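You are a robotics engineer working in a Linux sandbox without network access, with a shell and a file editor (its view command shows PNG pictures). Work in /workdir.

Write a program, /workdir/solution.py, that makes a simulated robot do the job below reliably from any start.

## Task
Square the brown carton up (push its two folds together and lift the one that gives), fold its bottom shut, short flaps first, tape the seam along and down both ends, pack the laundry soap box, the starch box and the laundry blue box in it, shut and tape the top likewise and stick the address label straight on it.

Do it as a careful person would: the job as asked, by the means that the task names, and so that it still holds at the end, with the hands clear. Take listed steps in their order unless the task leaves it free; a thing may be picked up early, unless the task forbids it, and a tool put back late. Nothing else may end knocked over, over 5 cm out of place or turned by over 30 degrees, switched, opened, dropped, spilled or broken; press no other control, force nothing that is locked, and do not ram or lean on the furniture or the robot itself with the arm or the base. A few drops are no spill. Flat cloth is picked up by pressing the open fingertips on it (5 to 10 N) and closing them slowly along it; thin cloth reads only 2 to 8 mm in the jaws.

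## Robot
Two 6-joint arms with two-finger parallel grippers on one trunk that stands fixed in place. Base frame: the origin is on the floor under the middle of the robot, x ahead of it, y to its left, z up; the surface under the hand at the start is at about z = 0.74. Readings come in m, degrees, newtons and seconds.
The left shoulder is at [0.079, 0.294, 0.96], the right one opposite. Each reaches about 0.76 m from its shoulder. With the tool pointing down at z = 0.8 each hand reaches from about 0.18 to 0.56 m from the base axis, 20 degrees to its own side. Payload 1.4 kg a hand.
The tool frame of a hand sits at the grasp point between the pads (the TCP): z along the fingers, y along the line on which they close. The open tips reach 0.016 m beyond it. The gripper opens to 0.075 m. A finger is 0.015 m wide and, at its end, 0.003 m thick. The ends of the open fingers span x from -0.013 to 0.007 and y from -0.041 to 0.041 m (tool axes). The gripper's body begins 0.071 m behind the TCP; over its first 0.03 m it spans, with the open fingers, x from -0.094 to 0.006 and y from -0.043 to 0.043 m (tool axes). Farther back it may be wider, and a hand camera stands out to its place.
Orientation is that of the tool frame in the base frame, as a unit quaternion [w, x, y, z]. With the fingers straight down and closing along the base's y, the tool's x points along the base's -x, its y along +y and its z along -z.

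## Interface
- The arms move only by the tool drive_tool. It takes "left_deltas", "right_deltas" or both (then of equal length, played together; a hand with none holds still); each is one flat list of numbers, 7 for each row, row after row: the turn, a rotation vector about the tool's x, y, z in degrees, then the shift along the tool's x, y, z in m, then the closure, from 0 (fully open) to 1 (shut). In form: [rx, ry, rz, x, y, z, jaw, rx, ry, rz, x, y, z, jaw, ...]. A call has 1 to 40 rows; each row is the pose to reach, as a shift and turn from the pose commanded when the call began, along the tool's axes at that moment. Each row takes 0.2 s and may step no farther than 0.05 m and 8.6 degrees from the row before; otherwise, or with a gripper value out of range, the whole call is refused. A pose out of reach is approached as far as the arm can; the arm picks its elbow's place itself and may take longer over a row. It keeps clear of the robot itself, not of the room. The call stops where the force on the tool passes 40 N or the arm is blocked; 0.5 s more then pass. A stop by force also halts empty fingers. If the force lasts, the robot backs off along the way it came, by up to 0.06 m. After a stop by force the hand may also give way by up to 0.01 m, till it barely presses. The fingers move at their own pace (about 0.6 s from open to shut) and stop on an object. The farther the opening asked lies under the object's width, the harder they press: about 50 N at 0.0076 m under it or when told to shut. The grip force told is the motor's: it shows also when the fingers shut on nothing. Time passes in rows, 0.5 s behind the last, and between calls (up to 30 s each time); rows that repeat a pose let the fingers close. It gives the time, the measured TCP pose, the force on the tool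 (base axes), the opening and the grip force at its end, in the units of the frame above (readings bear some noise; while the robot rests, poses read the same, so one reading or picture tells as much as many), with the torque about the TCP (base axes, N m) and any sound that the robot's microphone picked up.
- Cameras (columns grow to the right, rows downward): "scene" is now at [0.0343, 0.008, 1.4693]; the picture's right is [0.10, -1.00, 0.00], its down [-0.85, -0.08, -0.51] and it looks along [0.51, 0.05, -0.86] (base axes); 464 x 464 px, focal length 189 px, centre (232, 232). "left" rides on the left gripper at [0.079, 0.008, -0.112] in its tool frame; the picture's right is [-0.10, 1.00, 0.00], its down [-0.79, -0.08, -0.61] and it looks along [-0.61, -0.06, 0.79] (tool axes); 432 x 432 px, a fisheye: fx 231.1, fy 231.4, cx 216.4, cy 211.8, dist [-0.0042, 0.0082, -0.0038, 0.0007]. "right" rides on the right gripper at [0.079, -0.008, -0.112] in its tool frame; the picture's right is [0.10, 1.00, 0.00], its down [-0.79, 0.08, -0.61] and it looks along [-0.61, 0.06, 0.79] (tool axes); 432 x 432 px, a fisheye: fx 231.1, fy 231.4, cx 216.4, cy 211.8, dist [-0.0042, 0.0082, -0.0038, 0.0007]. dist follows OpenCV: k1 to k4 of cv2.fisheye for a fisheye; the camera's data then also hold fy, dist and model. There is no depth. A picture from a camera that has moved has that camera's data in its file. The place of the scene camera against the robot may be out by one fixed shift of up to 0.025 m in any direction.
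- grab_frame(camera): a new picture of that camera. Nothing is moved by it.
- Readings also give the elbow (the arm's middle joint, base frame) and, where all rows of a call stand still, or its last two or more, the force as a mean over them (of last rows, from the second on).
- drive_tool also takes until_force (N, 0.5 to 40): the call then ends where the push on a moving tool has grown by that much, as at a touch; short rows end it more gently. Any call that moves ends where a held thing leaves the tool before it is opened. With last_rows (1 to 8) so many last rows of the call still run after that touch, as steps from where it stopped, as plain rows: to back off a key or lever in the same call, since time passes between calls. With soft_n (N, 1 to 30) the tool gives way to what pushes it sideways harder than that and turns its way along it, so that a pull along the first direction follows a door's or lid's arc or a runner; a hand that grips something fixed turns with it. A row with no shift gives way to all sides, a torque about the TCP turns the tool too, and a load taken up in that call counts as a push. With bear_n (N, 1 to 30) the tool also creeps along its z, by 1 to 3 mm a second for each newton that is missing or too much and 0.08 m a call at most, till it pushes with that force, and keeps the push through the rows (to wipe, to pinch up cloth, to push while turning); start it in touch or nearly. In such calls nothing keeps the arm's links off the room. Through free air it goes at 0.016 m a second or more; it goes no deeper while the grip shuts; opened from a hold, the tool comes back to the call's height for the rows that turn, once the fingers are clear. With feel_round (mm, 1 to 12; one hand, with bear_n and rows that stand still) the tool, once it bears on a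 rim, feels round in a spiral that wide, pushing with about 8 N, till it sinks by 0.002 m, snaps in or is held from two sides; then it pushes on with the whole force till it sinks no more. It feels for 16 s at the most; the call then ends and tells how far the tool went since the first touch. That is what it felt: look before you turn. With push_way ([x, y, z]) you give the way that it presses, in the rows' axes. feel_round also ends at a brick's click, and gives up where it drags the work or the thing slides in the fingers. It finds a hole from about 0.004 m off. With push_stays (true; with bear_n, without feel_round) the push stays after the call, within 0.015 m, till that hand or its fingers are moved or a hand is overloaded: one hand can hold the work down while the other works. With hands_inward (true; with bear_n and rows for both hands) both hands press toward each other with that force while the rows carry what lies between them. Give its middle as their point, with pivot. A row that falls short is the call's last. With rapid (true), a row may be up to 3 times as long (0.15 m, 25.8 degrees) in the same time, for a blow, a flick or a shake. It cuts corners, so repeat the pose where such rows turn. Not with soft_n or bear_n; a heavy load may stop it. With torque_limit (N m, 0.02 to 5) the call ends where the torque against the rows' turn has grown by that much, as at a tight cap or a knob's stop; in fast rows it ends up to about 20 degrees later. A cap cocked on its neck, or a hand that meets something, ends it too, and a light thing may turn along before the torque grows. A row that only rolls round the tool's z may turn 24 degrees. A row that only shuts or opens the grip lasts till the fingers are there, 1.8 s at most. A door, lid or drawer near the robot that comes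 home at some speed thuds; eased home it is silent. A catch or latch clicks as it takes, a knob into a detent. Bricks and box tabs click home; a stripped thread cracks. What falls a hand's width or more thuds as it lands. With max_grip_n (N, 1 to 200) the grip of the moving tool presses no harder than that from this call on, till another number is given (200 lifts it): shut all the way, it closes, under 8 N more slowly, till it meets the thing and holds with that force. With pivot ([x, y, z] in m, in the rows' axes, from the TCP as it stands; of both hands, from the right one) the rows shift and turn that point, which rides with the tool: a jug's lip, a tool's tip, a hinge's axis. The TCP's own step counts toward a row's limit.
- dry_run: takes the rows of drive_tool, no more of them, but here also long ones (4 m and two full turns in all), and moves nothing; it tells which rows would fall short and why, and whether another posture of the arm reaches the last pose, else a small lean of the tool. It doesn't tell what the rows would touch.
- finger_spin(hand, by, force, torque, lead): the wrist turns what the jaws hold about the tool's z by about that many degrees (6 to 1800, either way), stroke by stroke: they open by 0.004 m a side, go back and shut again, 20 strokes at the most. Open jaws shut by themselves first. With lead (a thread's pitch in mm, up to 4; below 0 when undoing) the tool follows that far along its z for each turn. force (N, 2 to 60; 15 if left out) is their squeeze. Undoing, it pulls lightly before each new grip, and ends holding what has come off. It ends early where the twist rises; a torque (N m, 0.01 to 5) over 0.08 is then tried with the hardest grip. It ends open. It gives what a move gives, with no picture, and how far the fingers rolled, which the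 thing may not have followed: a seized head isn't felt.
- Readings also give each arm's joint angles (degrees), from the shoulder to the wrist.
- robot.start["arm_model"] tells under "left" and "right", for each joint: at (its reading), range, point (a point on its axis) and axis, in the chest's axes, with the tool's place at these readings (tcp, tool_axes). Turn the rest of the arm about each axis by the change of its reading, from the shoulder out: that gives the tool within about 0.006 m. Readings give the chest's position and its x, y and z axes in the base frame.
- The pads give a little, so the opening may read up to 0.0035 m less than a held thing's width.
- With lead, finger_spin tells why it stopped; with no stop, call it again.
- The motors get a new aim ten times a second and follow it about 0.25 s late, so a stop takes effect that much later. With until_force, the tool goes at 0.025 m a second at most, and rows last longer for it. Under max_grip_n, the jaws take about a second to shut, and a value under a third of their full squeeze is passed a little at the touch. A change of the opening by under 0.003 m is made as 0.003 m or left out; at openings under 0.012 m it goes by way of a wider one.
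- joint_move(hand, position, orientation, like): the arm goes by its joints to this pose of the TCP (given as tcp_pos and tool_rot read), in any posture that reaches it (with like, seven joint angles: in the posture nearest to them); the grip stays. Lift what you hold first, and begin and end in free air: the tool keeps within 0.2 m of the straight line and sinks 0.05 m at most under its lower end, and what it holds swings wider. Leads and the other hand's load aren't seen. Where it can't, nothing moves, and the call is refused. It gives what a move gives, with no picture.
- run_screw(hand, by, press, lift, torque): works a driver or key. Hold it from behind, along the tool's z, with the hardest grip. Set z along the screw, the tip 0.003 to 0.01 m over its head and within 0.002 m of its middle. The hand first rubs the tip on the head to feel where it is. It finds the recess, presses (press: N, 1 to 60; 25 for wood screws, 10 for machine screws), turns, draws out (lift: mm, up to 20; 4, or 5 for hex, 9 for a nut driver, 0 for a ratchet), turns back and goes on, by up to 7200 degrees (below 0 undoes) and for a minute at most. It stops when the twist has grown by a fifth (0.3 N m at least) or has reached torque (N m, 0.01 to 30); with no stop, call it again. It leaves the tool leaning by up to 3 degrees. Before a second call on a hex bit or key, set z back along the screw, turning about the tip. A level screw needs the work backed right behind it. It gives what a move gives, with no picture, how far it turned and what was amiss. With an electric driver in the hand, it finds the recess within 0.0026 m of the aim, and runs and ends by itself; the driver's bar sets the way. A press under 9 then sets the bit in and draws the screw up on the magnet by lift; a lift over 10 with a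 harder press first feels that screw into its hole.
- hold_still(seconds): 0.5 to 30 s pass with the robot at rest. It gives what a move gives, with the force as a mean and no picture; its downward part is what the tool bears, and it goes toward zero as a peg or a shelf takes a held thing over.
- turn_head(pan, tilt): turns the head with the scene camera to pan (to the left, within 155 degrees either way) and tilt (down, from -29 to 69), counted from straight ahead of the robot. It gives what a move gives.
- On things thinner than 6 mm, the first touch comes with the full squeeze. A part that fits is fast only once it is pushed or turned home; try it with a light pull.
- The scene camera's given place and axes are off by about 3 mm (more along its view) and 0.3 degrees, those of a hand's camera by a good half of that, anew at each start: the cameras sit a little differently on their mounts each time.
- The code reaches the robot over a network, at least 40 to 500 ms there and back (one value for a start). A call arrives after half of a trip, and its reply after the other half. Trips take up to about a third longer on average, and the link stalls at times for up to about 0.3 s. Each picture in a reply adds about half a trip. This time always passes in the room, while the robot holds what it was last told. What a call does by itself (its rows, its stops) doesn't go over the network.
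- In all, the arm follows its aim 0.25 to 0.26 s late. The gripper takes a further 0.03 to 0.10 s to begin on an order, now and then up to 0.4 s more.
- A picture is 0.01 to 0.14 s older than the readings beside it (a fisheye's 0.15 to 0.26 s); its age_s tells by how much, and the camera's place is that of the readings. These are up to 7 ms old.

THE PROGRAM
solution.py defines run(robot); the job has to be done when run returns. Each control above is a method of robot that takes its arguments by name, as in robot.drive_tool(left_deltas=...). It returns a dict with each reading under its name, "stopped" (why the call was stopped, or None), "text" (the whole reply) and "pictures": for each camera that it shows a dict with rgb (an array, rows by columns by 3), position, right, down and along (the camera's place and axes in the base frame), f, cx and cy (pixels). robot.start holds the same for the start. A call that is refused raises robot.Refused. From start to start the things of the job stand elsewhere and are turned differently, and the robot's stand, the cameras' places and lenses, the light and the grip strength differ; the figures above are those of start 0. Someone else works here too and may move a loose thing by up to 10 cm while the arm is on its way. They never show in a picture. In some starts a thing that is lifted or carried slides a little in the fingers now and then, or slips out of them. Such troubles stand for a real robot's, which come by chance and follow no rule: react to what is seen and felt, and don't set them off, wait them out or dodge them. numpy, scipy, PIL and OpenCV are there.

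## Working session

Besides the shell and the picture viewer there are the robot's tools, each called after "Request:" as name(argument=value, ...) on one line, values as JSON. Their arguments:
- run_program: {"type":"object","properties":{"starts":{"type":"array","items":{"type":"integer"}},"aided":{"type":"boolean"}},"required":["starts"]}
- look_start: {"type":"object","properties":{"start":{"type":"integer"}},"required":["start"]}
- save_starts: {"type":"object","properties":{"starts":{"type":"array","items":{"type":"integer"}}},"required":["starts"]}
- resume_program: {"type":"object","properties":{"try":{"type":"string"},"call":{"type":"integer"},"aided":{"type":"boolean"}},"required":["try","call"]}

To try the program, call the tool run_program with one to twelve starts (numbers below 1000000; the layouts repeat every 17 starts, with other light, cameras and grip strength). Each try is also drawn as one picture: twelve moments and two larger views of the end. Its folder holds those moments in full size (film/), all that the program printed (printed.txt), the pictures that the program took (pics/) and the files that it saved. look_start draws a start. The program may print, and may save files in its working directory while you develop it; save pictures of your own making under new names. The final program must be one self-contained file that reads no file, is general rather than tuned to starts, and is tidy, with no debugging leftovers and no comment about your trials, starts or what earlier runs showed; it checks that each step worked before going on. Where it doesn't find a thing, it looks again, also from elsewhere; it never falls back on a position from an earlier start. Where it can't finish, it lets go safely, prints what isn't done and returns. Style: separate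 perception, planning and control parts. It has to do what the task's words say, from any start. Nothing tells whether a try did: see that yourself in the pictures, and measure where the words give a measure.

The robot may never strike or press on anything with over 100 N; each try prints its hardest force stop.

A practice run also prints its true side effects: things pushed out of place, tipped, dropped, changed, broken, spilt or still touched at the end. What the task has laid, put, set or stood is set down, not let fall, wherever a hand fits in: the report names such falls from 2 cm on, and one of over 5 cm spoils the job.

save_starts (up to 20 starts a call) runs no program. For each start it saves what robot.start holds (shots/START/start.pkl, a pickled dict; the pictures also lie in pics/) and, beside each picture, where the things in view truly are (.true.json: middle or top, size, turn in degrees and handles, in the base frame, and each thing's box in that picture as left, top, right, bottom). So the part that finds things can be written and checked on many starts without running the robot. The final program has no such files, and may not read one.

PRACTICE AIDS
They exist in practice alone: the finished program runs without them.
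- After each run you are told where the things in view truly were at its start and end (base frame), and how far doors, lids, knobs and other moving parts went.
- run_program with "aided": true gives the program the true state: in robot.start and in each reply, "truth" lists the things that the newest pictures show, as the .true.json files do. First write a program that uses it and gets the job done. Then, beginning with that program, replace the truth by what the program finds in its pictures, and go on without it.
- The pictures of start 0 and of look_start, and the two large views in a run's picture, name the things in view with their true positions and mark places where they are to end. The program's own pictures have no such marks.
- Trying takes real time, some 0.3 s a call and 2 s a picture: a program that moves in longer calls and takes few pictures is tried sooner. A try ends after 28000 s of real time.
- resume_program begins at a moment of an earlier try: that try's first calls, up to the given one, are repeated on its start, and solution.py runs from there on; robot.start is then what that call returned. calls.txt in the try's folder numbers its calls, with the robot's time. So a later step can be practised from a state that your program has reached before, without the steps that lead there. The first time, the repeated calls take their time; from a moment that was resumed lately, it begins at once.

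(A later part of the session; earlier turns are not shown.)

```bash
cd /workdir; cat lib/50_planning.py; cat lib/52_moves.py | head -200
```

```text
# ============================================================================
# Planning: free ways, and the choice among ways to do a thing
# ============================================================================

class Failed(Exception):
    pass


TRUNK = [Block(Pose((0, 0, 0.7)), (0.33, 0.8, 0.32)), Block(Pose((0, 0, 1.0)), (0.1, 0.1, 1.2))]
TIPS = 8   # so many of a hand's balls belong to its fingertips
SHUT_HAND, OPEN_HAND = hand_balls(0), hand_balls(FULL_OPENING)


class Room:
    """Blocks and balls to keep clear of."""

    def __init__(self, blocks, balls=None):
        self.solids, self.balls = Solids(blocks), balls

    @classmethod
    def of(cls, scene, arm, without=(), balls=None):
        """All that stands in an arm's way, the other arm included unless `balls` stand for it."""
        things = [thing for thing in scene.things() if thing not in without and (arm is None or thing.holder is not arm)]
        blocks = TRUNK + [block for thing in things for block in thing.hull()] + [scene.table] * (scene.table not in without)
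        others = [other.body() for other in scene.arms if arm not in (other, None) and other not in without]
        return cls(blocks, others[0] if others and balls is None else balls)

    def gap(self, balls):
        gap = self.solids.gap(balls)
        if self.balls is None:
            return gap
        return min(gap, float((cdist(balls[:, :3], self.balls[:, :3]) - balls[:, 3:] - self.balls[:, 3]).min()))


def joint_line(a, b, step=4.0):
    return np.linspace(a, b, 2 + int(np.abs(b - a).max() / step))


def find_way(start, goal, gap_at, wanted=0.03):
    """Postures from start to goal between which the arm keeps `wanted` clear, or as clear as at the ends; or None."""
    ends = [(start, gap_at(start)), (goal, gap_at(goal))]

    def clear(a, b):
        line = joint_line(a, b, 3.0)
        return all(gap_at(joints) >= min([wanted] + [gap - 0.003 + 0.001 * np.abs(joints - end).max() for end, gap in ends])
                   for joints in line[np.argsort(np.abs(np.linspace(-1, 1, len(line))))])

    if clear(start, goal):
        return [start, goal]
    random = np.random.default_rng(0)
    trees = [[[start]], [[goal]]]
    for attempt in range(600):
        own, other = trees[attempt % 2], trees[1 - attempt % 2]
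        branch = own[random.integers(len(own))]
        toward = (other[0][0] - branch[-1]) * random.uniform(0, 0.6) * random.integers(2)
        via = branch[-1] + toward + random.normal(vec(0, -10, -8, 0, 0, 0), min(8 + attempt / 6, 30)) * random.uniform(0.3, 1)
        via = np.clip(via, JOINT_LOW + 5, JOINT_HIGH - 5)
        if not clear(branch[-1], via):
            continue
        own.append(branch + [via])
        for rest in (other[0], min(other, key=lambda way: np.abs(way[-1] - via).max())):
            if clear(via, rest[-1]):
                way = own[-1] + rest[::-1]
                return way[::-1] if attempt % 2 else way
    return None


Choice = namedtuple("Choice", "cost arm plan values")
NO_CHOICE = Choice(45.0, None, None, None)


def lack(have, wanted):
    return (1 - min(have, wanted) / wanted) ** 2


def ranked(cost, *values):
    """Values with a cost that grows by `cost` for each step away from the first."""
    return [(cost * abs((value - values[0]) / (values[1] - values[0])), value) for value in values]


def around(middle, step, count, cost):
    return ranked(cost, middle, *(middle + side * step * i for i in range(1, count + 1) for side in (1, -1)))


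def choose(arm, build, room, near=None, hand=SHUT_HAND, best=NO_CHOICE, **ranges):
    """The best plan that `build` makes from the ranked values, judged by the reach and the clearance of its key poses.

    `build` returns a plan and its key poses. `near` is what the fingertips may touch and the rest may come close to.
    """
    options = [(sum(cost for cost, _ in option), [value for _, value in option]) for option in product(*ranges.values())]
    for cost, values in sorted(options, key=lambda option: option[0]):
        if cost >= best.cost:
            break
        values = dict(zip(ranges, values))
        plan, poses = build(**values)
        postures, margin = [], 99.0
        for pose in poses:
            joints, own_margin = arm.solve(pose)
            postures.append(joints)
            margin = min(margin, own_margin)
            if margin < 0:
                break
        cost += 14 * lack(margin, 15)
        if plan is None or margin < 0 or cost >= best.cost:
            continue
        bodies = [arm.balls(joints, hand) for joints in postures]
        cost += 25 * lack(room.gap(np.vstack(bodies)), 0.025)
        if near and cost < best.cost:
            cost += 15 * lack(near.gap(np.vstack([body[TIPS:] for body in bodies])), 0.012)
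        if cost < best.cost:
            best = Choice(cost, arm, plan, values)
    return best


def need(choice, what):
    if choice.plan is None:
        raise Failed(f"no hand can {what}")
    return choice


def body_at(arm, poses, hand=SHUT_HAND):
    return np.vstack([arm.balls(arm.solve(pose)[0], hand) for pose in poses])


# ============================================================================
# Planning: the moves of the job. A plan gives poses from what is known when it is called.
# ============================================================================

TIP = vec(0, 0, 0.016)


def tip_on(point, R):
    """The pose with axes R whose shut fingertips stand on the level of `point`."""
    return tool_at(point + (0.007 * abs(R[2, 0]) + 0.003 * abs(R[2, 1])) * Z, R, TIP)


def plan_squaring(scene, last):
    """A finger at each fold of the flat carton. The plans give the pose and the fold's place for an angle of the carton."""
    carton = scene.carton

    def finger(arm, along, slide, fore, lean, turn, high_lean):
        def at(angle, out=0.0, up=0.0):
            slid = carton.pose * Pose(-slide * (1 - cos(min(angle, 90))) * X)
            fold = vec(LENGTH / 2, -CARD, along) if arm.side > 0 else vec(-LENGTH / 2 - WIDTH * cos(angle), WIDTH * sin(angle), along)
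            point = slid(fold + vec(arm.side * (out + 0.003), up - WIDTH / 2, 0))
            outward = np.interp(angle, (12, 75), (lean, high_lean))
            return tip_on(point, slid.R @ rot(Y, turn) @ rot(Z, -arm.side * outward) @ rot(X, -fore) @ frame(-Y, -Z)), point

        return at, (at(*key)[0] for key in ((0, 0.012), (0, 0.012, 0.04), (45,), (90,), (90, 0.03, 0.03) if arm.side > 0 else (last,)))

    def overhang(slide):
        shape = Carton()
        shape.values[SQUARE] = last
        return others.gap(cover(shape.blocks(carton.pose * Pose(-slide * X))))

    others, table = Room.of(scene, None, (carton, scene.table)), Room([scene.table])
    best = (2 * NO_CHOICE.cost, NO_CHOICE, NO_CHOICE)
    for (cost_a, along), (cost_b, slide) in product(around(0, 0.03, 1, 1.5), ranked(0.5, 0.07, 0.1, 0.04, 0.13, 0.0)):
        cost = cost_a + cost_b + 25 * lack(overhang(slide), 0.02)
        choices = []
        for arm in scene.arms:
            if cost < best[0]:
                choices.append(choose(arm, lambda arm=arm, along=along, slide=slide, **values: finger(arm, along, slide, **values), others, table,
                                      fore=ranked(1.0, 15, 0, 30, 45), lean=ranked(1.0, 35, 25, 45, 15, 55, 5), turn=around(0, 25, 1, 2.0),
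                                      high_lean=ranked(1.0, 35, 45, 55, 65) if arm.side > 0 else ranked(1.0, 35, 25, 45)))
                cost += choices[-1].cost + NO_CHOICE.cost * (choices[-1].plan is None)
        if cost < best[0]:
            best = (cost, *choices, slide)
    return need(best[1], "reach the left fold"), need(best[2], "reach the right fold"), best[3]


def standing(place, yaw, end):
    """The carton's pose on the table with that end up; with its bottom up it stands on the top flaps."""
    return Pose((*place[:2], TABLE_Z + HEIGHT / 2 + (FLAP if end == BOTTOM else CARD / 2)), frame(end * Z, heading(yaw)))


def resting(carton, place, R, lift=0.0):
    """The carton's pose with axes R whose lowest corner is `lift` over the table."""
    lowest = min(block.corners()[:, 2].min() for block in carton.blocks(Pose(R=R)))
    return Pose((*place[:2], TABLE_Z + lift - lowest), R)


def swept_cost(scene, poses):
    room = Room.of(scene, None, (scene.carton, scene.table))
    return 25 * lack(room.gap(np.vstack([cover(scene.carton.blocks(pose)) for pose in poses])), 0.02)


def pinch(skew, camera, along, height):
    """The tool in a flap's frame as it pinches the flap: from the free edge at `skew` 0, from an end at 90."""
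    return tool_at(vec(along, 0, height), rot(Y, skew) @ frame(-Z, camera * X), vec(0, 0, 0.012))


def upper_wall(carton):
    return max(range(4), key=lambda wall: (carton.pose * carton.wall(wall)[0]).p[2])


Turn = namedtuple("Turn", "entry poses goal")


def plan_turn(scene, end, goal):
    """One hand pinches the upper flap of the lying carton and stands the carton up at `goal`, or half a turn from it."""
    carton, wall = scene.carton, upper_wall(scene.carton)
    start, axis = carton.pose, cross(end * carton.pose.z, Z)
    times = np.linspace(0, 1, 11)

    def build(way, camera, skew, bend, ease):
        grip = pinch(skew, camera, 0, 0.03)
        poses = [pose * carton.flap(end, wall, angle) * grip for pose, angle in zip(way[1:], np.interp(times, (0, ease), (bend, 0)))]

        def entry(depth):
            """The open hand with its tips so far in from the flap's edge, and the pinch."""
            held = carton.pose * carton.flap(end, wall, bend) * grip
            flap = carton.pose * carton.flap(end, wall, carton.angle(end, wall))
            return tool_at(flap(vec(0, 0, FLAP - depth)), held.R, TIP), held

        return Turn(entry, poses + [way[-1] * carton.flap(end, wall, 0) * grip], way[-1]), [entry(-0.02)[0], *poses[::2], poses[-1].backed(0.05)]

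    best = NO_CHOICE
    for flip, wait, lift in product((0, 180), (0.0, 0.3, 0.6), (0.015, 0.05)):
        yaw = wrap(yaw_of(goal.x) + flip - yaw_of(rot(axis, 90) @ start.x))
        if abs(yaw) < 130:
            turns = [rot(Z, yaw * ramp(t, wait, 1)) @ rot(axis, 90 * ramp(t, 0, 0.8)) @ start.R for t in times]
            way = [start] + [resting(carton, start.p + t * (goal.p - start.p), R, lift * ramp(t, 0, 0.2)) for t, R in zip(times, turns)]
            way.append(goal.turned(rot(Z, flip)))
            cost = swept_cost(scene, way[2:]) + 30 * lift
            for arm in scene.arms:
                best = choose(arm, build, Room.of(scene, arm, (carton, *scene.arms)), best=best, way=[(cost, way)], camera=ranked(0, 1, -1),
                              skew=around(0, 12, 3, 1.0), bend=ranked(1.0, -25, -35, -15, -45, -5), ease=ranked(0.2, 0.5, 0.9))
    return need(best, "stand the carton up")


def crease_moment(wall, angle):
    return (0.55 if wall in SHORT_WALLS else 0.8) * math.radians(0.384 * angle + 4.7)


FINGER_BACK = unit((-0.045, 0, -0.05))


def plan_stroke(scene, end, wall, last):
    """The sloping back of the shut fingers rides a short flap down. The plan gives the pose and the load for an angle."""
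    carton = scene.carton

    def build(side, along, roll):
        def at(angle):
            hinge, flap = carton.pose * carton.hinge(end, wall), carton.pose * carton.flap(end, wall, angle)
            tilt = np.interp(angle, (0, 50, 70, 80, 100, 122), (27, 37, 40, 38, 28, 20))
            lap = 0.024 * (angle <= 42 + tilt)
            point = flap(vec(along, -CARD / 2, FLAP - 0.024 + lap))
            force = 1.0 + crease_moment(wall, max(angle, 12)) / max(hinge.inv()(point)[1], 0.017)
            R = rot(hinge.y, side) @ pointing(yaw_of(hinge.y), -tilt, roll)
            return tool_at(point, R, TIP - 0.008 * X + lap * FINGER_BACK), (-force * Z, point)

        return at, (at(angle)[0] for angle in (70, 0, 50, last))

    best = NO_CHOICE
    for arm in scene.arms[::-1]:
        best = choose(arm, build, Room.of(scene, arm, (carton, *scene.arms)), Room(carton.blocks_but(end, *SHORT_WALLS)), best=best,
                      side=around(0, 8, 3, 0.7), along=around(0, 0.01, 2, 0.8), roll=around(0, 15, 2, 0.7))
    return need(best, "fold a short flap")


def plan_holding(scene, end, wall):
    """The right hand's open fingers hold both short flaps down next to the long flap `wall`. The plan takes the height."""
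    carton = scene.carton

    def build(lean, inset, turn):
        def at(height):
            hinge = carton.pose * carton.hinge(end, wall)
            return tool_at(hinge(vec(0, inset, height)), pointing(yaw_of(hinge.y) + turn, lean), TIP - 0.003 * X)

        return at, (at(0), at(0.09))

    room, near = Room.of(scene, scene.right, (carton, scene.left)), Room(carton.blocks_but(end, *SHORT_WALLS))
    return need(choose(scene.right, build, room, near, OPEN_HAND, lean=around(15, 8, 2, 1.0), inset=ranked(1.0, 0.04, 0.047, 0.033),
                       turn=around(0, 12, 1, 2.0)), "hold the short flaps")


def plan_push(scene, arm, end, wall, balls):
    """The shut fingertips push a long flap down from outside. The plan gives pose, point and the way of the push for an angle."""
    carton = scene.carton

    def build(along, fore, lean):
        def at(angle, off=0.0):
            seam, flap = seam_of(carton, end), carton.pose * carton.flap(end, wall, angle)
            point = flap(vec(0, -CARD / 2 - 0.002 - off, np.interp(angle, (50, 90), (0.06, 0.052)))) + along * seam.x
            inward = (carton.pose * carton.hinge(end, wall)).y
            R = rot(cross(inward, Z), lean) @ pointing(yaw_of(seam.x), fore) if arm.side > 0 else pointing(yaw_of(inward), lean, fore - 45)
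            return tool_at(point, R, TIP - 0.002 * Z - 0.005 * (R[:, 0] @ flap.y) * -X), point, flap.y

        return at, (at(90)[0], at(45)[0], at(carton.angle(end, wall), 0.015)[0])

    room = Room.of(scene, arm, (carton, *scene.arms), balls)
    return need(choose(arm, build, room, Room(carton.blocks_but(end, wall, *SHORT_WALLS)), along=around(-0.02 * arm.side - 0.02, 0.02, 1, 0.5),
                       fore=around(45, 10, 2, 0.5), lean=around(35, 8, 2, 0.7)), "fold a long flap")


def seam_of(carton, end):
    """A frame on the middle of the shut flaps, with x to the end that is far from the left arm and z up."""
    pose = carton.pose
    return Pose(pose(end * (HEIGHT + CARD) / 2 * Z), frame(Z, pose.x * np.sign(pose.x @ heading(-50))))


def plan_pincer(scene, end, balls):
    """The left hand's fingers press both long flaps down at the near end. The plan gives pose, point and opening for an angle."""
    def build(tilt, along):
        def at(angle, up=0.0):
            seam = seam_of(scene.carton, end)
            point = seam(vec(along, 0, 0.058 * cos(angle) + CARD / 2 * (sin(angle) - 1) + up))
            opening = min(2 * (FLAP - 0.058 * sin(angle)) + CARD * cos(angle), FULL_OPENING)
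            return tool_at(point, pointing(yaw_of(seam.x), tilt), TIP + 0.002 * X), point, opening

        return at, (at(90)[0], at(43, 0.03)[0])

    room = Room.of(scene, scene.left, (scene.carton, scene.gun, scene.right), balls)
    return need(choose(scene.left, build, room, hand=hand_balls(0.03), tilt=around(45, 7, 3, 0.5), along=ranked(1.0, -0.055, -0.065, -0.045)),
                "hold the seam")


def plan_touch(scene, arm, points, balls):
    """A pose in which the shut fingertips stand on one of the ranked points of the carton, with the arm clear of `balls`."""
    def build(point, azimuth, tilt):
        pose = tip_on(point, pointing(azimuth, tilt))
```

```bash
cd /workdir; sed -n 200,400p lib/52_moves.py; cat dev.py; cat off1.py; cat off2.py; cat off3.py
```

```text
        pose = tip_on(point, pointing(azimuth, tilt))
        return pose, (pose, pose.shifted(0.04 * Z))

    room = Room.of(scene, arm, (scene.carton, scene.gun, *scene.arms), balls)
    return need(choose(arm, build, room, point=points, azimuth=around(yaw_of(points[0][1] - arm.mount), 12, 5, 0.2),
                       tilt=ranked(0.7, 10, 25, 40, 50, 58, 65)), "press on the carton")


def gun_at(seam, x, z, lean):
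    """The gun's pose with its roller at x, z of the seam's frame, leaning toward the near end."""
    return seam * tool_at(vec(x, 0, z), rot(Y, -lean) @ frame(-Y, -Z), ROLLER)


GUN_KEYS = ((0.135, -0.03, 14), (0.116, -0.045, 11), (0.1, 0.018, 13), (0.025, 0.012, 20), (-0.035, 0.012, 28),
            (-0.096, 0.012, 42), (-0.12, 0.005, 57), (-0.116, -0.055, 53), (-0.123, -0.06, 38))


def handle_grip(turn, tilt):
    """The tool in the gun's frame, tilted toward the nose; at `turn` 180 the camera rides on the nose's side."""
    return Pose((-0.055, HANDLE.pose.p[1], -0.002), pointing(0, tilt, turn))


TAPING_GRIP = handle_grip(180, 15)


def gun_sweep(scene, end, keys):
    """Balls over the right arm and the gun at these places along the seam."""
    seam, load = seam_of(scene.carton, end), np.vstack([hand_balls(0.02), carried(TAPING_GRIP.inv(), scene.gun.balls())])
    return body_at(scene.right, [gun_at(seam, *key) * TAPING_GRIP for key in keys], load)


def plan_anchor(scene, end):
    """The left hand holds the carton down beside the tape while the gun goes down the near end."""
    seam = seam_of(scene.carton, end)
    points = [(cost, seam(vec(x, 0.054, 0))) for cost, x in ranked(1.0, -0.03, 0.0, -0.06, 0.03)]
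    return plan_touch(scene, scene.left, points, gun_sweep(scene, end, GUN_KEYS[3:]))


SQUEEZE_OPENING = 0.055
SQUEEZING_HAND = hand_balls(SQUEEZE_OPENING)


def plan_squeeze(scene):
    """Both hands hold the carton by two opposite walls and lay it over, with the open flaps to the robot.

    Returns the carton's way and each hand's choice, whose plan gives the hand's pose at a pose of the carton.
    """
    carton, start = scene.carton, scene.carton.pose
    best = (2 * NO_CHOICE.cost, None, [NO_CHOICE])
    walls = Room(carton.blocks())
    for (axis, span), (cost_a, yaw), (cost_b, slide) in product(((start.x, LENGTH), (start.y, WIDTH)), around(0, 20, 2, 0.7), ranked(1.0, 0.03, 0, 0.06)):
        left = axis * np.sign(axis[1])
        ahead = cross(left, Z)
        way = [resting(carton, start.p + t * slide * X, rot(Z, yaw * ramp(t, 0, 0.5)) @ rot(left, 90 * t) @ start.R, 0.015) for t in np.linspace(0, 1, 7)]
        way = [start, *way, way[-1].shifted(-0.015 * Z)]
        cost, choices = cost_a + cost_b + swept_cost(scene, way), []
        for arm in scene.arms:
            def build(inward, dip, camera, outward=arm.side * left, ahead=ahead, span=span, way=way):
                R = frame(cos(inward) * (cos(dip) * ahead - sin(dip) * Z) - sin(inward) * outward, camera * outward)

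                def at(pose, out=0.0):
                    return pose * Pose(R=start.R.T) * tool_at(outward * (span / 2 + CARD + out + 0.007 * cos(inward)), R, TIP)

                if walls.gap(carried(at(start), SQUEEZING_HAND[TIPS:])) < 0.004:
                    return None, ()
                return at, [at(start, 0.025), *(at(pose) for pose in way[1::2]), at(way[-1], 0.03)]

            if cost < best[0]:
                choices.append(choose(arm, build, Room.of(scene, arm, (carton, *scene.arms)), hand=SQUEEZING_HAND,
                                      inward=ranked(0.7, 65, 75, 55, 45, 85, 35), dip=around(15, 15, 3, 0.5), camera=ranked(0, 1, -1)))
                cost += choices[-1].cost + NO_CHOICE.cost * (choices[-1].plan is None)
        if cost < best[0]:
            best = (cost, way, choices)
    return best[1], [need(choice, "lay the carton over") for choice in best[2]]


BOX_DEPTH = 0.014
SLOTS = (vec(-0.04, 0.0), vec(0.047, 0.029), vec(0.047, -0.03))


def box_grip(box, turn, tilt):
    """The tool in a box's frame; with a tilt below 0 the camera is raised."""
    return tool_at((box.height - BOX_DEPTH) * Z, pointing(turn, tilt), TIP)


def box_width(box, turn):
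    return box.parts()[0].size[1 if turn % 180 == 0 else 0]


Carry = namedtuple("Carry", "grip width above goal")


def plan_packing(scene, box, pose, arms):
    """Takes a box from `pose` to its place in the carton. `above` and `goal` give the box's poses."""
    carton, slot = scene.carton, SLOTS[scene.boxes.index(box)]
    width = box_width(box, 0)

    def build(turn, tilt, lean, splay, swing):
        grip, side = box_grip(box, turn, tilt), np.sign(slot[1])
        R = rot(X, side * lean) @ rot(Z, turn + 180 * (slot[0] > 0) + side * splay)
        level = 1.5 * CARD + 0.006 - HEIGHT / 2 + box.height * cos(lean) + width / 2 * sin(lean)
        above = Pose((slot[0], slot[1] / 2, HEIGHT / 2 + FLAP + box.height + 0.02), rot(X, swing) @ R)
        plan = Carry(grip, width, lambda: carton.pose * above, lambda: carton.pose * Pose((*slot, level), R))
        return plan, (pose * grip, pose.shifted(0.06 * Z) * grip, *(plan.above().toward(plan.goal(), t) * grip for t in (0, 0.6, 1)))

    best = NO_CHOICE
    for arm in arms:
        room, near = Room.of(scene, arm, (box, carton, scene.table, *scene.arms)), Room(carton.blocks() + [scene.table])
        best = choose(arm, build, room, near, hand_balls(width + 0.006), best, turn=ranked(0, 0, 180), tilt=around(-19, 4, 1, 0.3),
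                      lean=ranked(0.5, 8, 14) if slot[1] else [(0, 0)], splay=ranked(1.0, 5, 9) if slot[1] else [(0, 0)], swing=around(0, 12, 1, 1.0))
    return best


def plan_handing_on(scene, box):
    """Takes a box to a free place from which it can be packed."""
    size, room = box.parts()[0].size, Room.of(scene, None, (box, scene.table))
    spots = [Pose((x, y, box.pose.p[2]), rot(Z, yaw)) for x in np.arange(0.24, 0.52, 0.03) for y in np.arange(-0.15, 0.2, 0.03)
             for yaw in range(0, 180, 30)]
    spots = [(10 * norm(spot.p[:2] - (0.36, 0.02)) + 20 * lack(room.gap(cover(box.hull(spot))), 0.05), spot) for spot in spots
             if on_table(scene, box.hull(spot)[0].corners(), 0.02)]
    best = NO_CHOICE
    for cost, spot in sorted(spots, key=lambda item: item[0])[:60]:
        if cost < best.cost:
            cost += plan_packing(scene, box, spot, scene.arms).cost

        def build(flip, turn, tilt, spot=spot):
            grip, goal = box_grip(box, turn, tilt), spot.turned(rot(Z, flip))
            plan = Carry(grip, box_width(box, turn), lambda: goal.shifted(0.06 * Z), lambda: goal)
            return plan, (box.pose * grip, box.pose.shifted(0.06 * Z) * grip, goal * grip, plan.above() * grip)

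        for arm in scene.arms:
            best = choose(arm, build, Room.of(scene, arm, (box, scene.table, *scene.arms)), Room([scene.table]), OPEN_HAND, best,
                          flip=[(cost, 0), (cost, 180)], turn=ranked(0, 0, 180) + [(3, 90), (3, 270)] * (size[0] < 0.065),
                          tilt=ranked(0.5, 10, 20, 0, 30, -10, 40, 50))
    return need(best, f"take the {box.name}")


def on_table(scene, points, margin):
    return bool(np.all(np.abs(scene.table.pose.inv()(points)[:, :2]) < scene.table.size[:2] / 2 - margin))


def label_place(carton):
    """Where the label is to lie: square on the top, with the end that the hand holds toward the robot."""
    return seam_of(carton, TOP) * Pose((0, 0.025, 0.001), rot(Z, -90))


def plan_label(scene):
    """The left hand's pose in the label's frame: one with which it takes the label's free end and lays it on the carton."""
    source, place = scene.feeder.pose * LABEL.pose, label_place(scene.carton)

    def build(yaw, tilt, camera):
        R = frame(cos(tilt) * heading(90 + yaw) - sin(tilt) * Z, camera * heading(yaw))
        grip = tool_at(vec(np.clip(yaw / 30, -1, 1) * 0.022, 0.009 - LABEL.size[1] / 2, 0), R, vec(0, 0, 0.012))
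        keys = [source * grip, (source * grip).backed(0.04), place * grip, (place * grip).backed(0.04), (place * grip).shifted(0.07 * Z)]
        return grip, keys

    room = Room.of(scene, scene.left, (scene.feeder, scene.carton, scene.right))
    return need(choose(scene.left, build, room, hand=hand_balls(0.026), yaw=around(0, 15, 3, 1.5), tilt=ranked(2.0, 14, 19, 24, 29),
                       camera=ranked(0, 1, -1)), "take the label")
import glob,pickle,time,sys,os,json
for f in sorted(glob.glob('/workdir/lib/[0-8]*.py')): exec(compile(open(f).read(),f,'exec'))
np.set_printoptions(precision=3,suppress=True,linewidth=200)
def overlay(view,s=2):
    im=cv2.resize(np.uint8(view.rgb),None,fx=s,fy=s,interpolation=cv2.INTER_CUBIC); o=getattr(view,'outline',None)
    if o is not None:
        px=view.project(o.points([t.blocks() for t in o.things]))
        for p,m,b in zip(px,view.matched,o.border):
            cv2.circle(im,tuple(int(v*16) for v in (p+0.5)*s-0.5),16,((0,255,255) if b else (255,255,0)) if m>0.5 else (255,0,0) if b else (255,0,255),-1,cv2.LINE_AA,4)
    return im
def save(name,rgb): cv2.imwrite('/workdir/v/'+name+'.png',np.ascontiguousarray(rgb[...,::-1]))
def grid(ims,cols):
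    H=max(i.shape[0] for i in ims);W=max(i.shape[1] for i in ims)
    ims=[np.pad(i,((0,H-i.shape[0]),(0,W-i.shape[1]),(0,0))) for i in ims]
    while len(ims)%cols: ims.append(ims[0]*0)
    return np.vstack([np.hstack(ims[i:i+cols]) for i in range(0,len(ims),cols)])
NAMES={'blue tape gun':'tape gun','brown carton':'carton'}
def errors(S,truth):
    out={}
    for t in truth:
        for th in S.things():
            if th.name==NAMES.get(t['name'],t['name']):
                p=th.pose*th.wall(FRONT)[0] if th is S.carton else th.pose
                out[th.name]=np.r_[(p.p-t['centre'])*1000,wrap(yaw_of(p.x)-t['yaw'],th.symmetry)]
    return out
from dev import *
import layouts
def scene_of(s):
    fs=sorted(glob.glob(f'/workdir/runs/060_start{s}/k/*.pkl')); P=[pickle.load(open(f,'rb')) for f in fs]
    S=Scene(dict(P[1]['reading'],pictures={'left':P[1],'right':P[2]})); S.read(P[0]['reading'])
    S.discover(View(P[0]),list(S.marks)); T=layouts.things(s)
    if not S.gun.found: t=T['blue tape gun']; S.put(S.gun,Pose(t['centre'],rot(Z,t['yaw'])),0.002)
    for a in S.arms: a.reading=Pose((0.12,0.52*a.side,1.0),pointing(60*a.side,0))
    return S
if __name__=='__main__':
  for s in range(12):
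    S=scene_of(s); t=time.time(); tb=S.table; near=tb.corners()[:,0].min()
    try:
        l,r,slide=plan_squaring(S,148); print(s,f'edge {near:.2f} c',S.carton.pose.p[:2].round(2),round(yaw_of(S.carton.pose.z)),slide,'L',round(l.cost,1),list(l.values.values()),'R',round(r.cost,1),list(r.values.values()),round(time.time()-t,1))
    except Failed as e: print(s,e)
from off1 import *
S=scene_of(0); C=S.carton
for t in S.things():
    if t is not C: t.found=False
S.feeder.put(Pose((0.6,0.14,0.7775),rot(Z,-90)))
C.values[SQUARE]=90
def cost(f,*a):
    try: r=f(*a); return r.cost if hasattr(r,'cost') else sum(c.cost for c in r[1])
    except Failed: return 45
def longs(C): return sorted(LONG_WALLS,key=lambda w:-(C.pose*C.wall(w)[0]).p@heading(yaw_of(C.pose.x)+90))
def f(end):
    a,b=longs(C); seam=seam_of(C,end)
    c=[cost(plan_stroke,S,end,w,130) for w in SHORT_WALLS]+[cost(plan_holding,S,end,b)]+[cost(plan_end_pinch,S,end,w) for w in (a,b)]
    c+=[14*lack(S.right.margin(*[gun_at(seam,*k)*TAPING_GRIP for k in GUN_KEYS]),15),cost(plan_pincer,S,end,gun_sweep(S,end,GUN_KEYS[:4])),cost(plan_anchor,S,end)]
    if end==TOP: c+=[plan_packing(S,bx,Pose((0.3,-0.45,0.76),rot(Z,50)),[S.right]).cost for bx in S.boxes]+[cost(plan_label,S)]
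    else: c+=[cost(plan_squeeze,S)]
    return c
end=int(sys.argv[1])
for x in (0.35,0.41,0.47):
    for y in (-0.08,-0.16,-0.24):
        out=[]
        for yaw in range(-75,-29,10):
            C.put(standing((x,y),yaw,end)); out.append((sum(c:=f(end)),yaw,c))
        b=min(out); print(x,y,' '.join(f'{o[0]:3.0f}' for o in out),'best',b[1],np.round(b[2]).astype(int),flush=True)
from off1 import *
S=scene_of(0); C=S.carton; C.values[SQUARE]=90; A=S.right
for t in S.things():
    if t is not C: t.found=False
for place,yaw in (((0.43,-0.22),-50),((0.43,-0.22),-70),((0.43,-0.12),-50)):
  C.put(standing(place,yaw,BOTTOM)); start=C.pose; walls=Room(C.blocks())
  for axis,span in ((start.x,LENGTH),(start.y,WIDTH)):
    left=axis*np.sign(axis[1]); ahead=cross(left,Z)
    for arm in S.arms:
      out=[]
      for t in (0,0.5,1):
        pose=resting(C,start.p,rot(left,90*t)@start.R,0.01); res=[]
        for inward,dip,camera in product((35,45,55,65,75,85),range(-45,61,15),(1,-1)):
            o=arm.side*left; R=frame(cos(inward)*(cos(dip)*ahead-sin(dip)*Z)-sin(inward)*o,camera*o); T=Pose(R=start.R.T)*tool_at(o*(span/2+CARD+0.004),R,TIP)
            if walls.gap(carried(start*T,SQUEEZING_HAND[TIPS:]))<0.004: res.append((-99,)); continue
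            j,m=arm.solve(pose*T); res.append((round(m),inward,dip,camera,j.round().astype(int).tolist()))
        out.append(res)
      k=max(range(len(res)),key=lambda i:min(o[i][0] for o in out)); print(place,yaw,span,arm.name,out[0][k][1:4],*[(o[k][0],o[k][4]) for o in out])
C.put(standing((0.43,-0.22),-50,TOP)); near=Room(C.blocks())
for box,slot in zip(S.boxes,SLOTS):
    for swing in (0,12):
        grip=box_grip(box,0,-19); side=np.sign(slot[1]); R=rot(X,side*8)@rot(Z,180*(slot[0]>0)+side*5)
        above=C.pose*Pose((slot[0],slot[1]/2,HEIGHT/2+FLAP+box.height+0.02),rot(X,swing)@R); goal=C.pose*Pose((*slot,-0.017),R); out=''
        for t in (0,0.6,1):
            j,m=A.solve(above.toward(goal,t)*grip); b=A.balls(j,hand_balls(0.052)); g=[near.gap(x[None]) for x in b]; out+=f' m{m:.0f} g{min(g):.3f} k{np.argmin(g)-len(g)}'
        print(box.name,swing,out)
```

```bash
cd /workdir; ls -la exp src | head -100; cat mk.sh lq.sh; wc -l exp/common.py; cat src/dev.py
```

```text
exp:
total 240
drwxr-xr-x  2 agent agent  4096 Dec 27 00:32 .
drwxr-xr-x 12 agent agent  4096 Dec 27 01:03 ..
-rw-r--r--  1 agent agent 25824 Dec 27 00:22 common.py
-rw-r--r--  1 agent agent 19914 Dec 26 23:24 common_old.py
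-rw-r--r--  1 agent agent  1517 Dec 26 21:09 e1.py
-rw-r--r--  1 agent agent   632 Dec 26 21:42 e10.py
-rw-r--r--  1 agent agent  1039 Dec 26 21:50 e11.py
-rw-r--r--  1 agent agent   206 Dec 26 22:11 e12.py
-rw-r--r--  1 agent agent   789 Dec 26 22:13 e13.py
-rw-r--r--  1 agent agent   940 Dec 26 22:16 e14.py
-rw-r--r--  1 agent agent   748 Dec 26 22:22 e15.py
-rw-r--r--  1 agent agent   450 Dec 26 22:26 e16.py
-rw-r--r--  1 agent agent  1145 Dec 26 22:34 e17.py
-rw-r--r--  1 agent agent   675 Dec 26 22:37 e18.py
-rw-r--r--  1 agent agent  1498 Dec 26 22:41 e19.py
-rw-r--r--  1 agent agent  1492 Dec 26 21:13 e2.py
-rw-r--r--  1 agent agent   352 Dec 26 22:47 e20.py
-rw-r--r--  1 agent agent   519 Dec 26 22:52 e21.py
-rw-r--r--  1 agent agent    56 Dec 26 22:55 e22.py
-rw-r--r--  1 agent agent   240 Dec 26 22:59 e23.py
-rw-r--r--  1 agent agent   165 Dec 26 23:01 e24.py
-rw-r--r--  1 agent agent   106 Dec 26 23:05 e25.py
-rw-r--r--  1 agent agent   894 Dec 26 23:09 e26.py
-rw-r--r--  1 agent agent   698 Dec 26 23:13 e27.py
-rw-r--r--  1 agent agent   982 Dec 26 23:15 e28.py
-rw-r--r--  1 agent agent   200 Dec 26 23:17 e29.py
-rw-r--r--  1 agent agent  1848 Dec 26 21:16 e3.py
-rw-r--r--  1 agent agent   149 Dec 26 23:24 e30.py
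-rw-r--r--  1 agent agent   127 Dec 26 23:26 e31.py
-rw-r--r--  1 agent agent    82 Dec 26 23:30 e32.py
-rw-r--r--  1 agent agent   549 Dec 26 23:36 e33.py
-rw-r--r--  1 agent agent   519 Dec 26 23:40 e34.py
-rw-r--r--  1 agent agent   236 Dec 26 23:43 e35.py
-rw-r--r--  1 agent agent   749 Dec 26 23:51 e36.py
-rw-r--r--  1 agent agent   322 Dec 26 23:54 e37.py
-rw-r--r--  1 agent agent   376 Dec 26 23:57 e38.py
-rw-r--r--  1 agent agent   591 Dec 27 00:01 e39.py
-rw-r--r--  1 agent agent  1062 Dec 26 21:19 e4.py
-rw-r--r--  1 agent agent   354 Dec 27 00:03 e40.py
-rw-r--r--  1 agent agent   941 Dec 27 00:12 e41.py
-rw-r--r--  1 agent agent   455 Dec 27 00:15 e42.py
-rw-r--r--  1 agent agent   416 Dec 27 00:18 e43.py
-rw-r--r--  1 agent agent   743 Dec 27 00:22 e44.py
-rw-r--r--  1 agent agent  1027 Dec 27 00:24 e45.py
-rw-r--r--  1 agent agent  1119 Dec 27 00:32 e46.py
-rw-r--r--  1 agent agent   668 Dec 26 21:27 e5.py
-rw-r--r--  1 agent agent   608 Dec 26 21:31 e6.py
-rw-r--r--  1 agent agent   854 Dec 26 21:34 e7.py
-rw-r--r--  1 agent agent  1225 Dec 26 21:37 e8.py
-rw-r--r--  1 agent agent   852 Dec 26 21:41 e9.py

src:
total 40
drwxr-xr-x  2 agent agent 4096 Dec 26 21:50 .
drwxr-xr-x 12 agent agent 4096 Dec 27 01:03 ..
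-rw-r--r--  1 agent agent 7350 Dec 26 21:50 10_geometry.py
-rw-r--r--  1 agent agent 2403 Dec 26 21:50 12_things.py
-rw-r--r--  1 agent agent 2038 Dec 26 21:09 15_view.py
-rw-r--r--  1 agent agent 5996 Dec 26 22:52 20_control.py
-rw-r--r--  1 agent agent 3761 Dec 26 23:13 30_planning.py
-rw-r--r--  1 agent agent 3564 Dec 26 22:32 dev.py
#!/bin/bash
# mk.sh exp.py [run call]: library + dev layer + experiment
cd /workdir
{ cat $(ls src/[0-8]*.py | sort); echo; echo "BASE_CALL=${3:-0}"
if [ -n "$2" ] && [ -f runs/$2/s/$3 ]; then echo "SAVED='$(base64 -w0 runs/$2/s/$3)'"; else echo "SAVED=None"; [ -n "$2" ] && echo "no saved state" >&2; fi
cat src/dev.py exp/common.py "$1"; } > solution.py; python3 -m py_compile solution.py
#!/bin/bash
cd /workdir; R=${1:-$(ls -d /workdir/runs/* | tail -1)}; sed 's/np.float64//g; s/np.int64//g' $R/log.txt | awk '/^[0-9]/{n=$1} /^#/{print n,$0} /!!/&&!/heard: rip *$/&&!/!! stopped/{print n,substr($0,5,170)}' | sed 's/  */ /g; s/\[ /[/g; s/, / /g' | cut -c1-${W:-200}; tail -n 3 $R/printed.txt | cut -c1-200
385 exp/common.py


# ---- development only ----
import pickle, time, os, sys, io, base64, zlib
np.set_printoptions(precision=4, suppress=True, linewidth=200)
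class _P(pickle.Pickler):
    def persistent_id(self, o):
        if isinstance(o, Spy): return '@robot'
        if isinstance(o, type) and globals().get(o.__name__) is o and o.__module__ == Pose.__module__: return o.__name__
def freeze(o):
    b = io.BytesIO(); _P(b, 2).dump(o); return zlib.compress(b.getvalue())
def thaw(b, robot=None):
    u = pickle.Unpickler(io.BytesIO(zlib.decompress(b))); u.persistent_load = lambda n: robot if n == '@robot' else globals()[n]
    return u.load()
class Spy:
    def __init__(self, robot):
        self.r = robot; self.start = robot.start; self.Refused = robot.Refused; self.n = BASE_CALL; self.arms = None; self.keep = {}
        self.truth = {}; self.note(robot.start); self.f = open('log.txt', 'w'); self.last = robot.start
        os.makedirs('k', exist_ok=True); os.makedirs('s', exist_ok=True)
    def note(self, rep):
        for t in rep.get('truth', []) or []: self.truth[t['name']] = t
        if rep.get('truth'): self.seen = {t['name']: t for t in rep['truth']}
    def attach(self):
        A = self.arms = Arms(self)
        if SAVED: A.aim, A.jaw, self.keep = thaw(base64.b64decode(SAVED), self)
        return A
    def dump(self):
        if self.arms: open(f's/{self.n}', 'wb').write(freeze((self.arms.aim, self.arms.jaw, self.keep)))
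    def __getattr__(self, name):
        def call(**kw):
            self.dump()
            self.n += 1
            rep = getattr(self.r, name)(**kw)
            self.note(rep)
            opts = {k: (len(v) // 7 if k.endswith('deltas') else v) for k, v in kw.items()}
            line = f"{self.n} {name} {opts} t={rep.get('time_s')} stop={rep.get('stopped')}"
            for h in HANDS:
                if h + '_tcp_pos' in rep and (h + '_deltas' in kw or kw.get('hand') == h or name == 'hold_still'):
                    line += f"\n     {h[0].upper()} p={rep[h+'_tcp_pos']} F={rep[h+'_force']} o={rep[h+'_opening']}"
            known = ('time_s', 'left_', 'right_', 'chest', 'head pan', 'left joints allow', 'right joints allow', 'taken')
            extra = [l for l in rep.get('text', '').split('\n') if not l.startswith(known)]
            if extra: line += '\n     !! ' + ' | '.join(extra)
            self.f.write(line + '\n'); self.f.flush()
            if name == 'grab_frame':
                c = kw['camera']
                pic = dict(rep['pictures'][c]); pic['truth'] = rep.get('truth'); pic['reading'] = {k: v for k, v in self.last.items() if k not in ('pictures', 'truth', 'text')}
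                pickle.dump(pic, open(f'k/{self.n:03d}_{c}.pkl', 'wb'))
                cv2.imwrite(f'k/{self.n:03d}_{c}.png', np.asarray(pic['rgb'])[..., ::-1])
            elif 'time_s' in rep: self.last = rep
            return rep
        return call
    def say(self, *a):
        s = ' '.join(str(x) for x in a); self.f.write('# ' + s + '\n'); self.f.flush()
    def angles(self):
        return ' '.join(f"{''.join(w[0] for w in n.split()[2:])}={t['now']:.0f}" for n, t in sorted(self.truth.items()) if 'now' in t)
    def fine(self):
        return ' '.join(f"{''.join(w[0] for w in n.split()[2:])}={t['now']:.1f}" for n, t in sorted(self.truth.items()) if 'now' in t)
    def where(self, name='brown carton'):
        t = self.truth.get(name, {}); return f"{t.get('centre')} yaw={t.get('yaw')} tilt={t.get('tilt')}"
def run(robot):
    S = Spy(robot); A = S.attach()
    try: main(S, A, S.keep)
    finally: S.dump()
```

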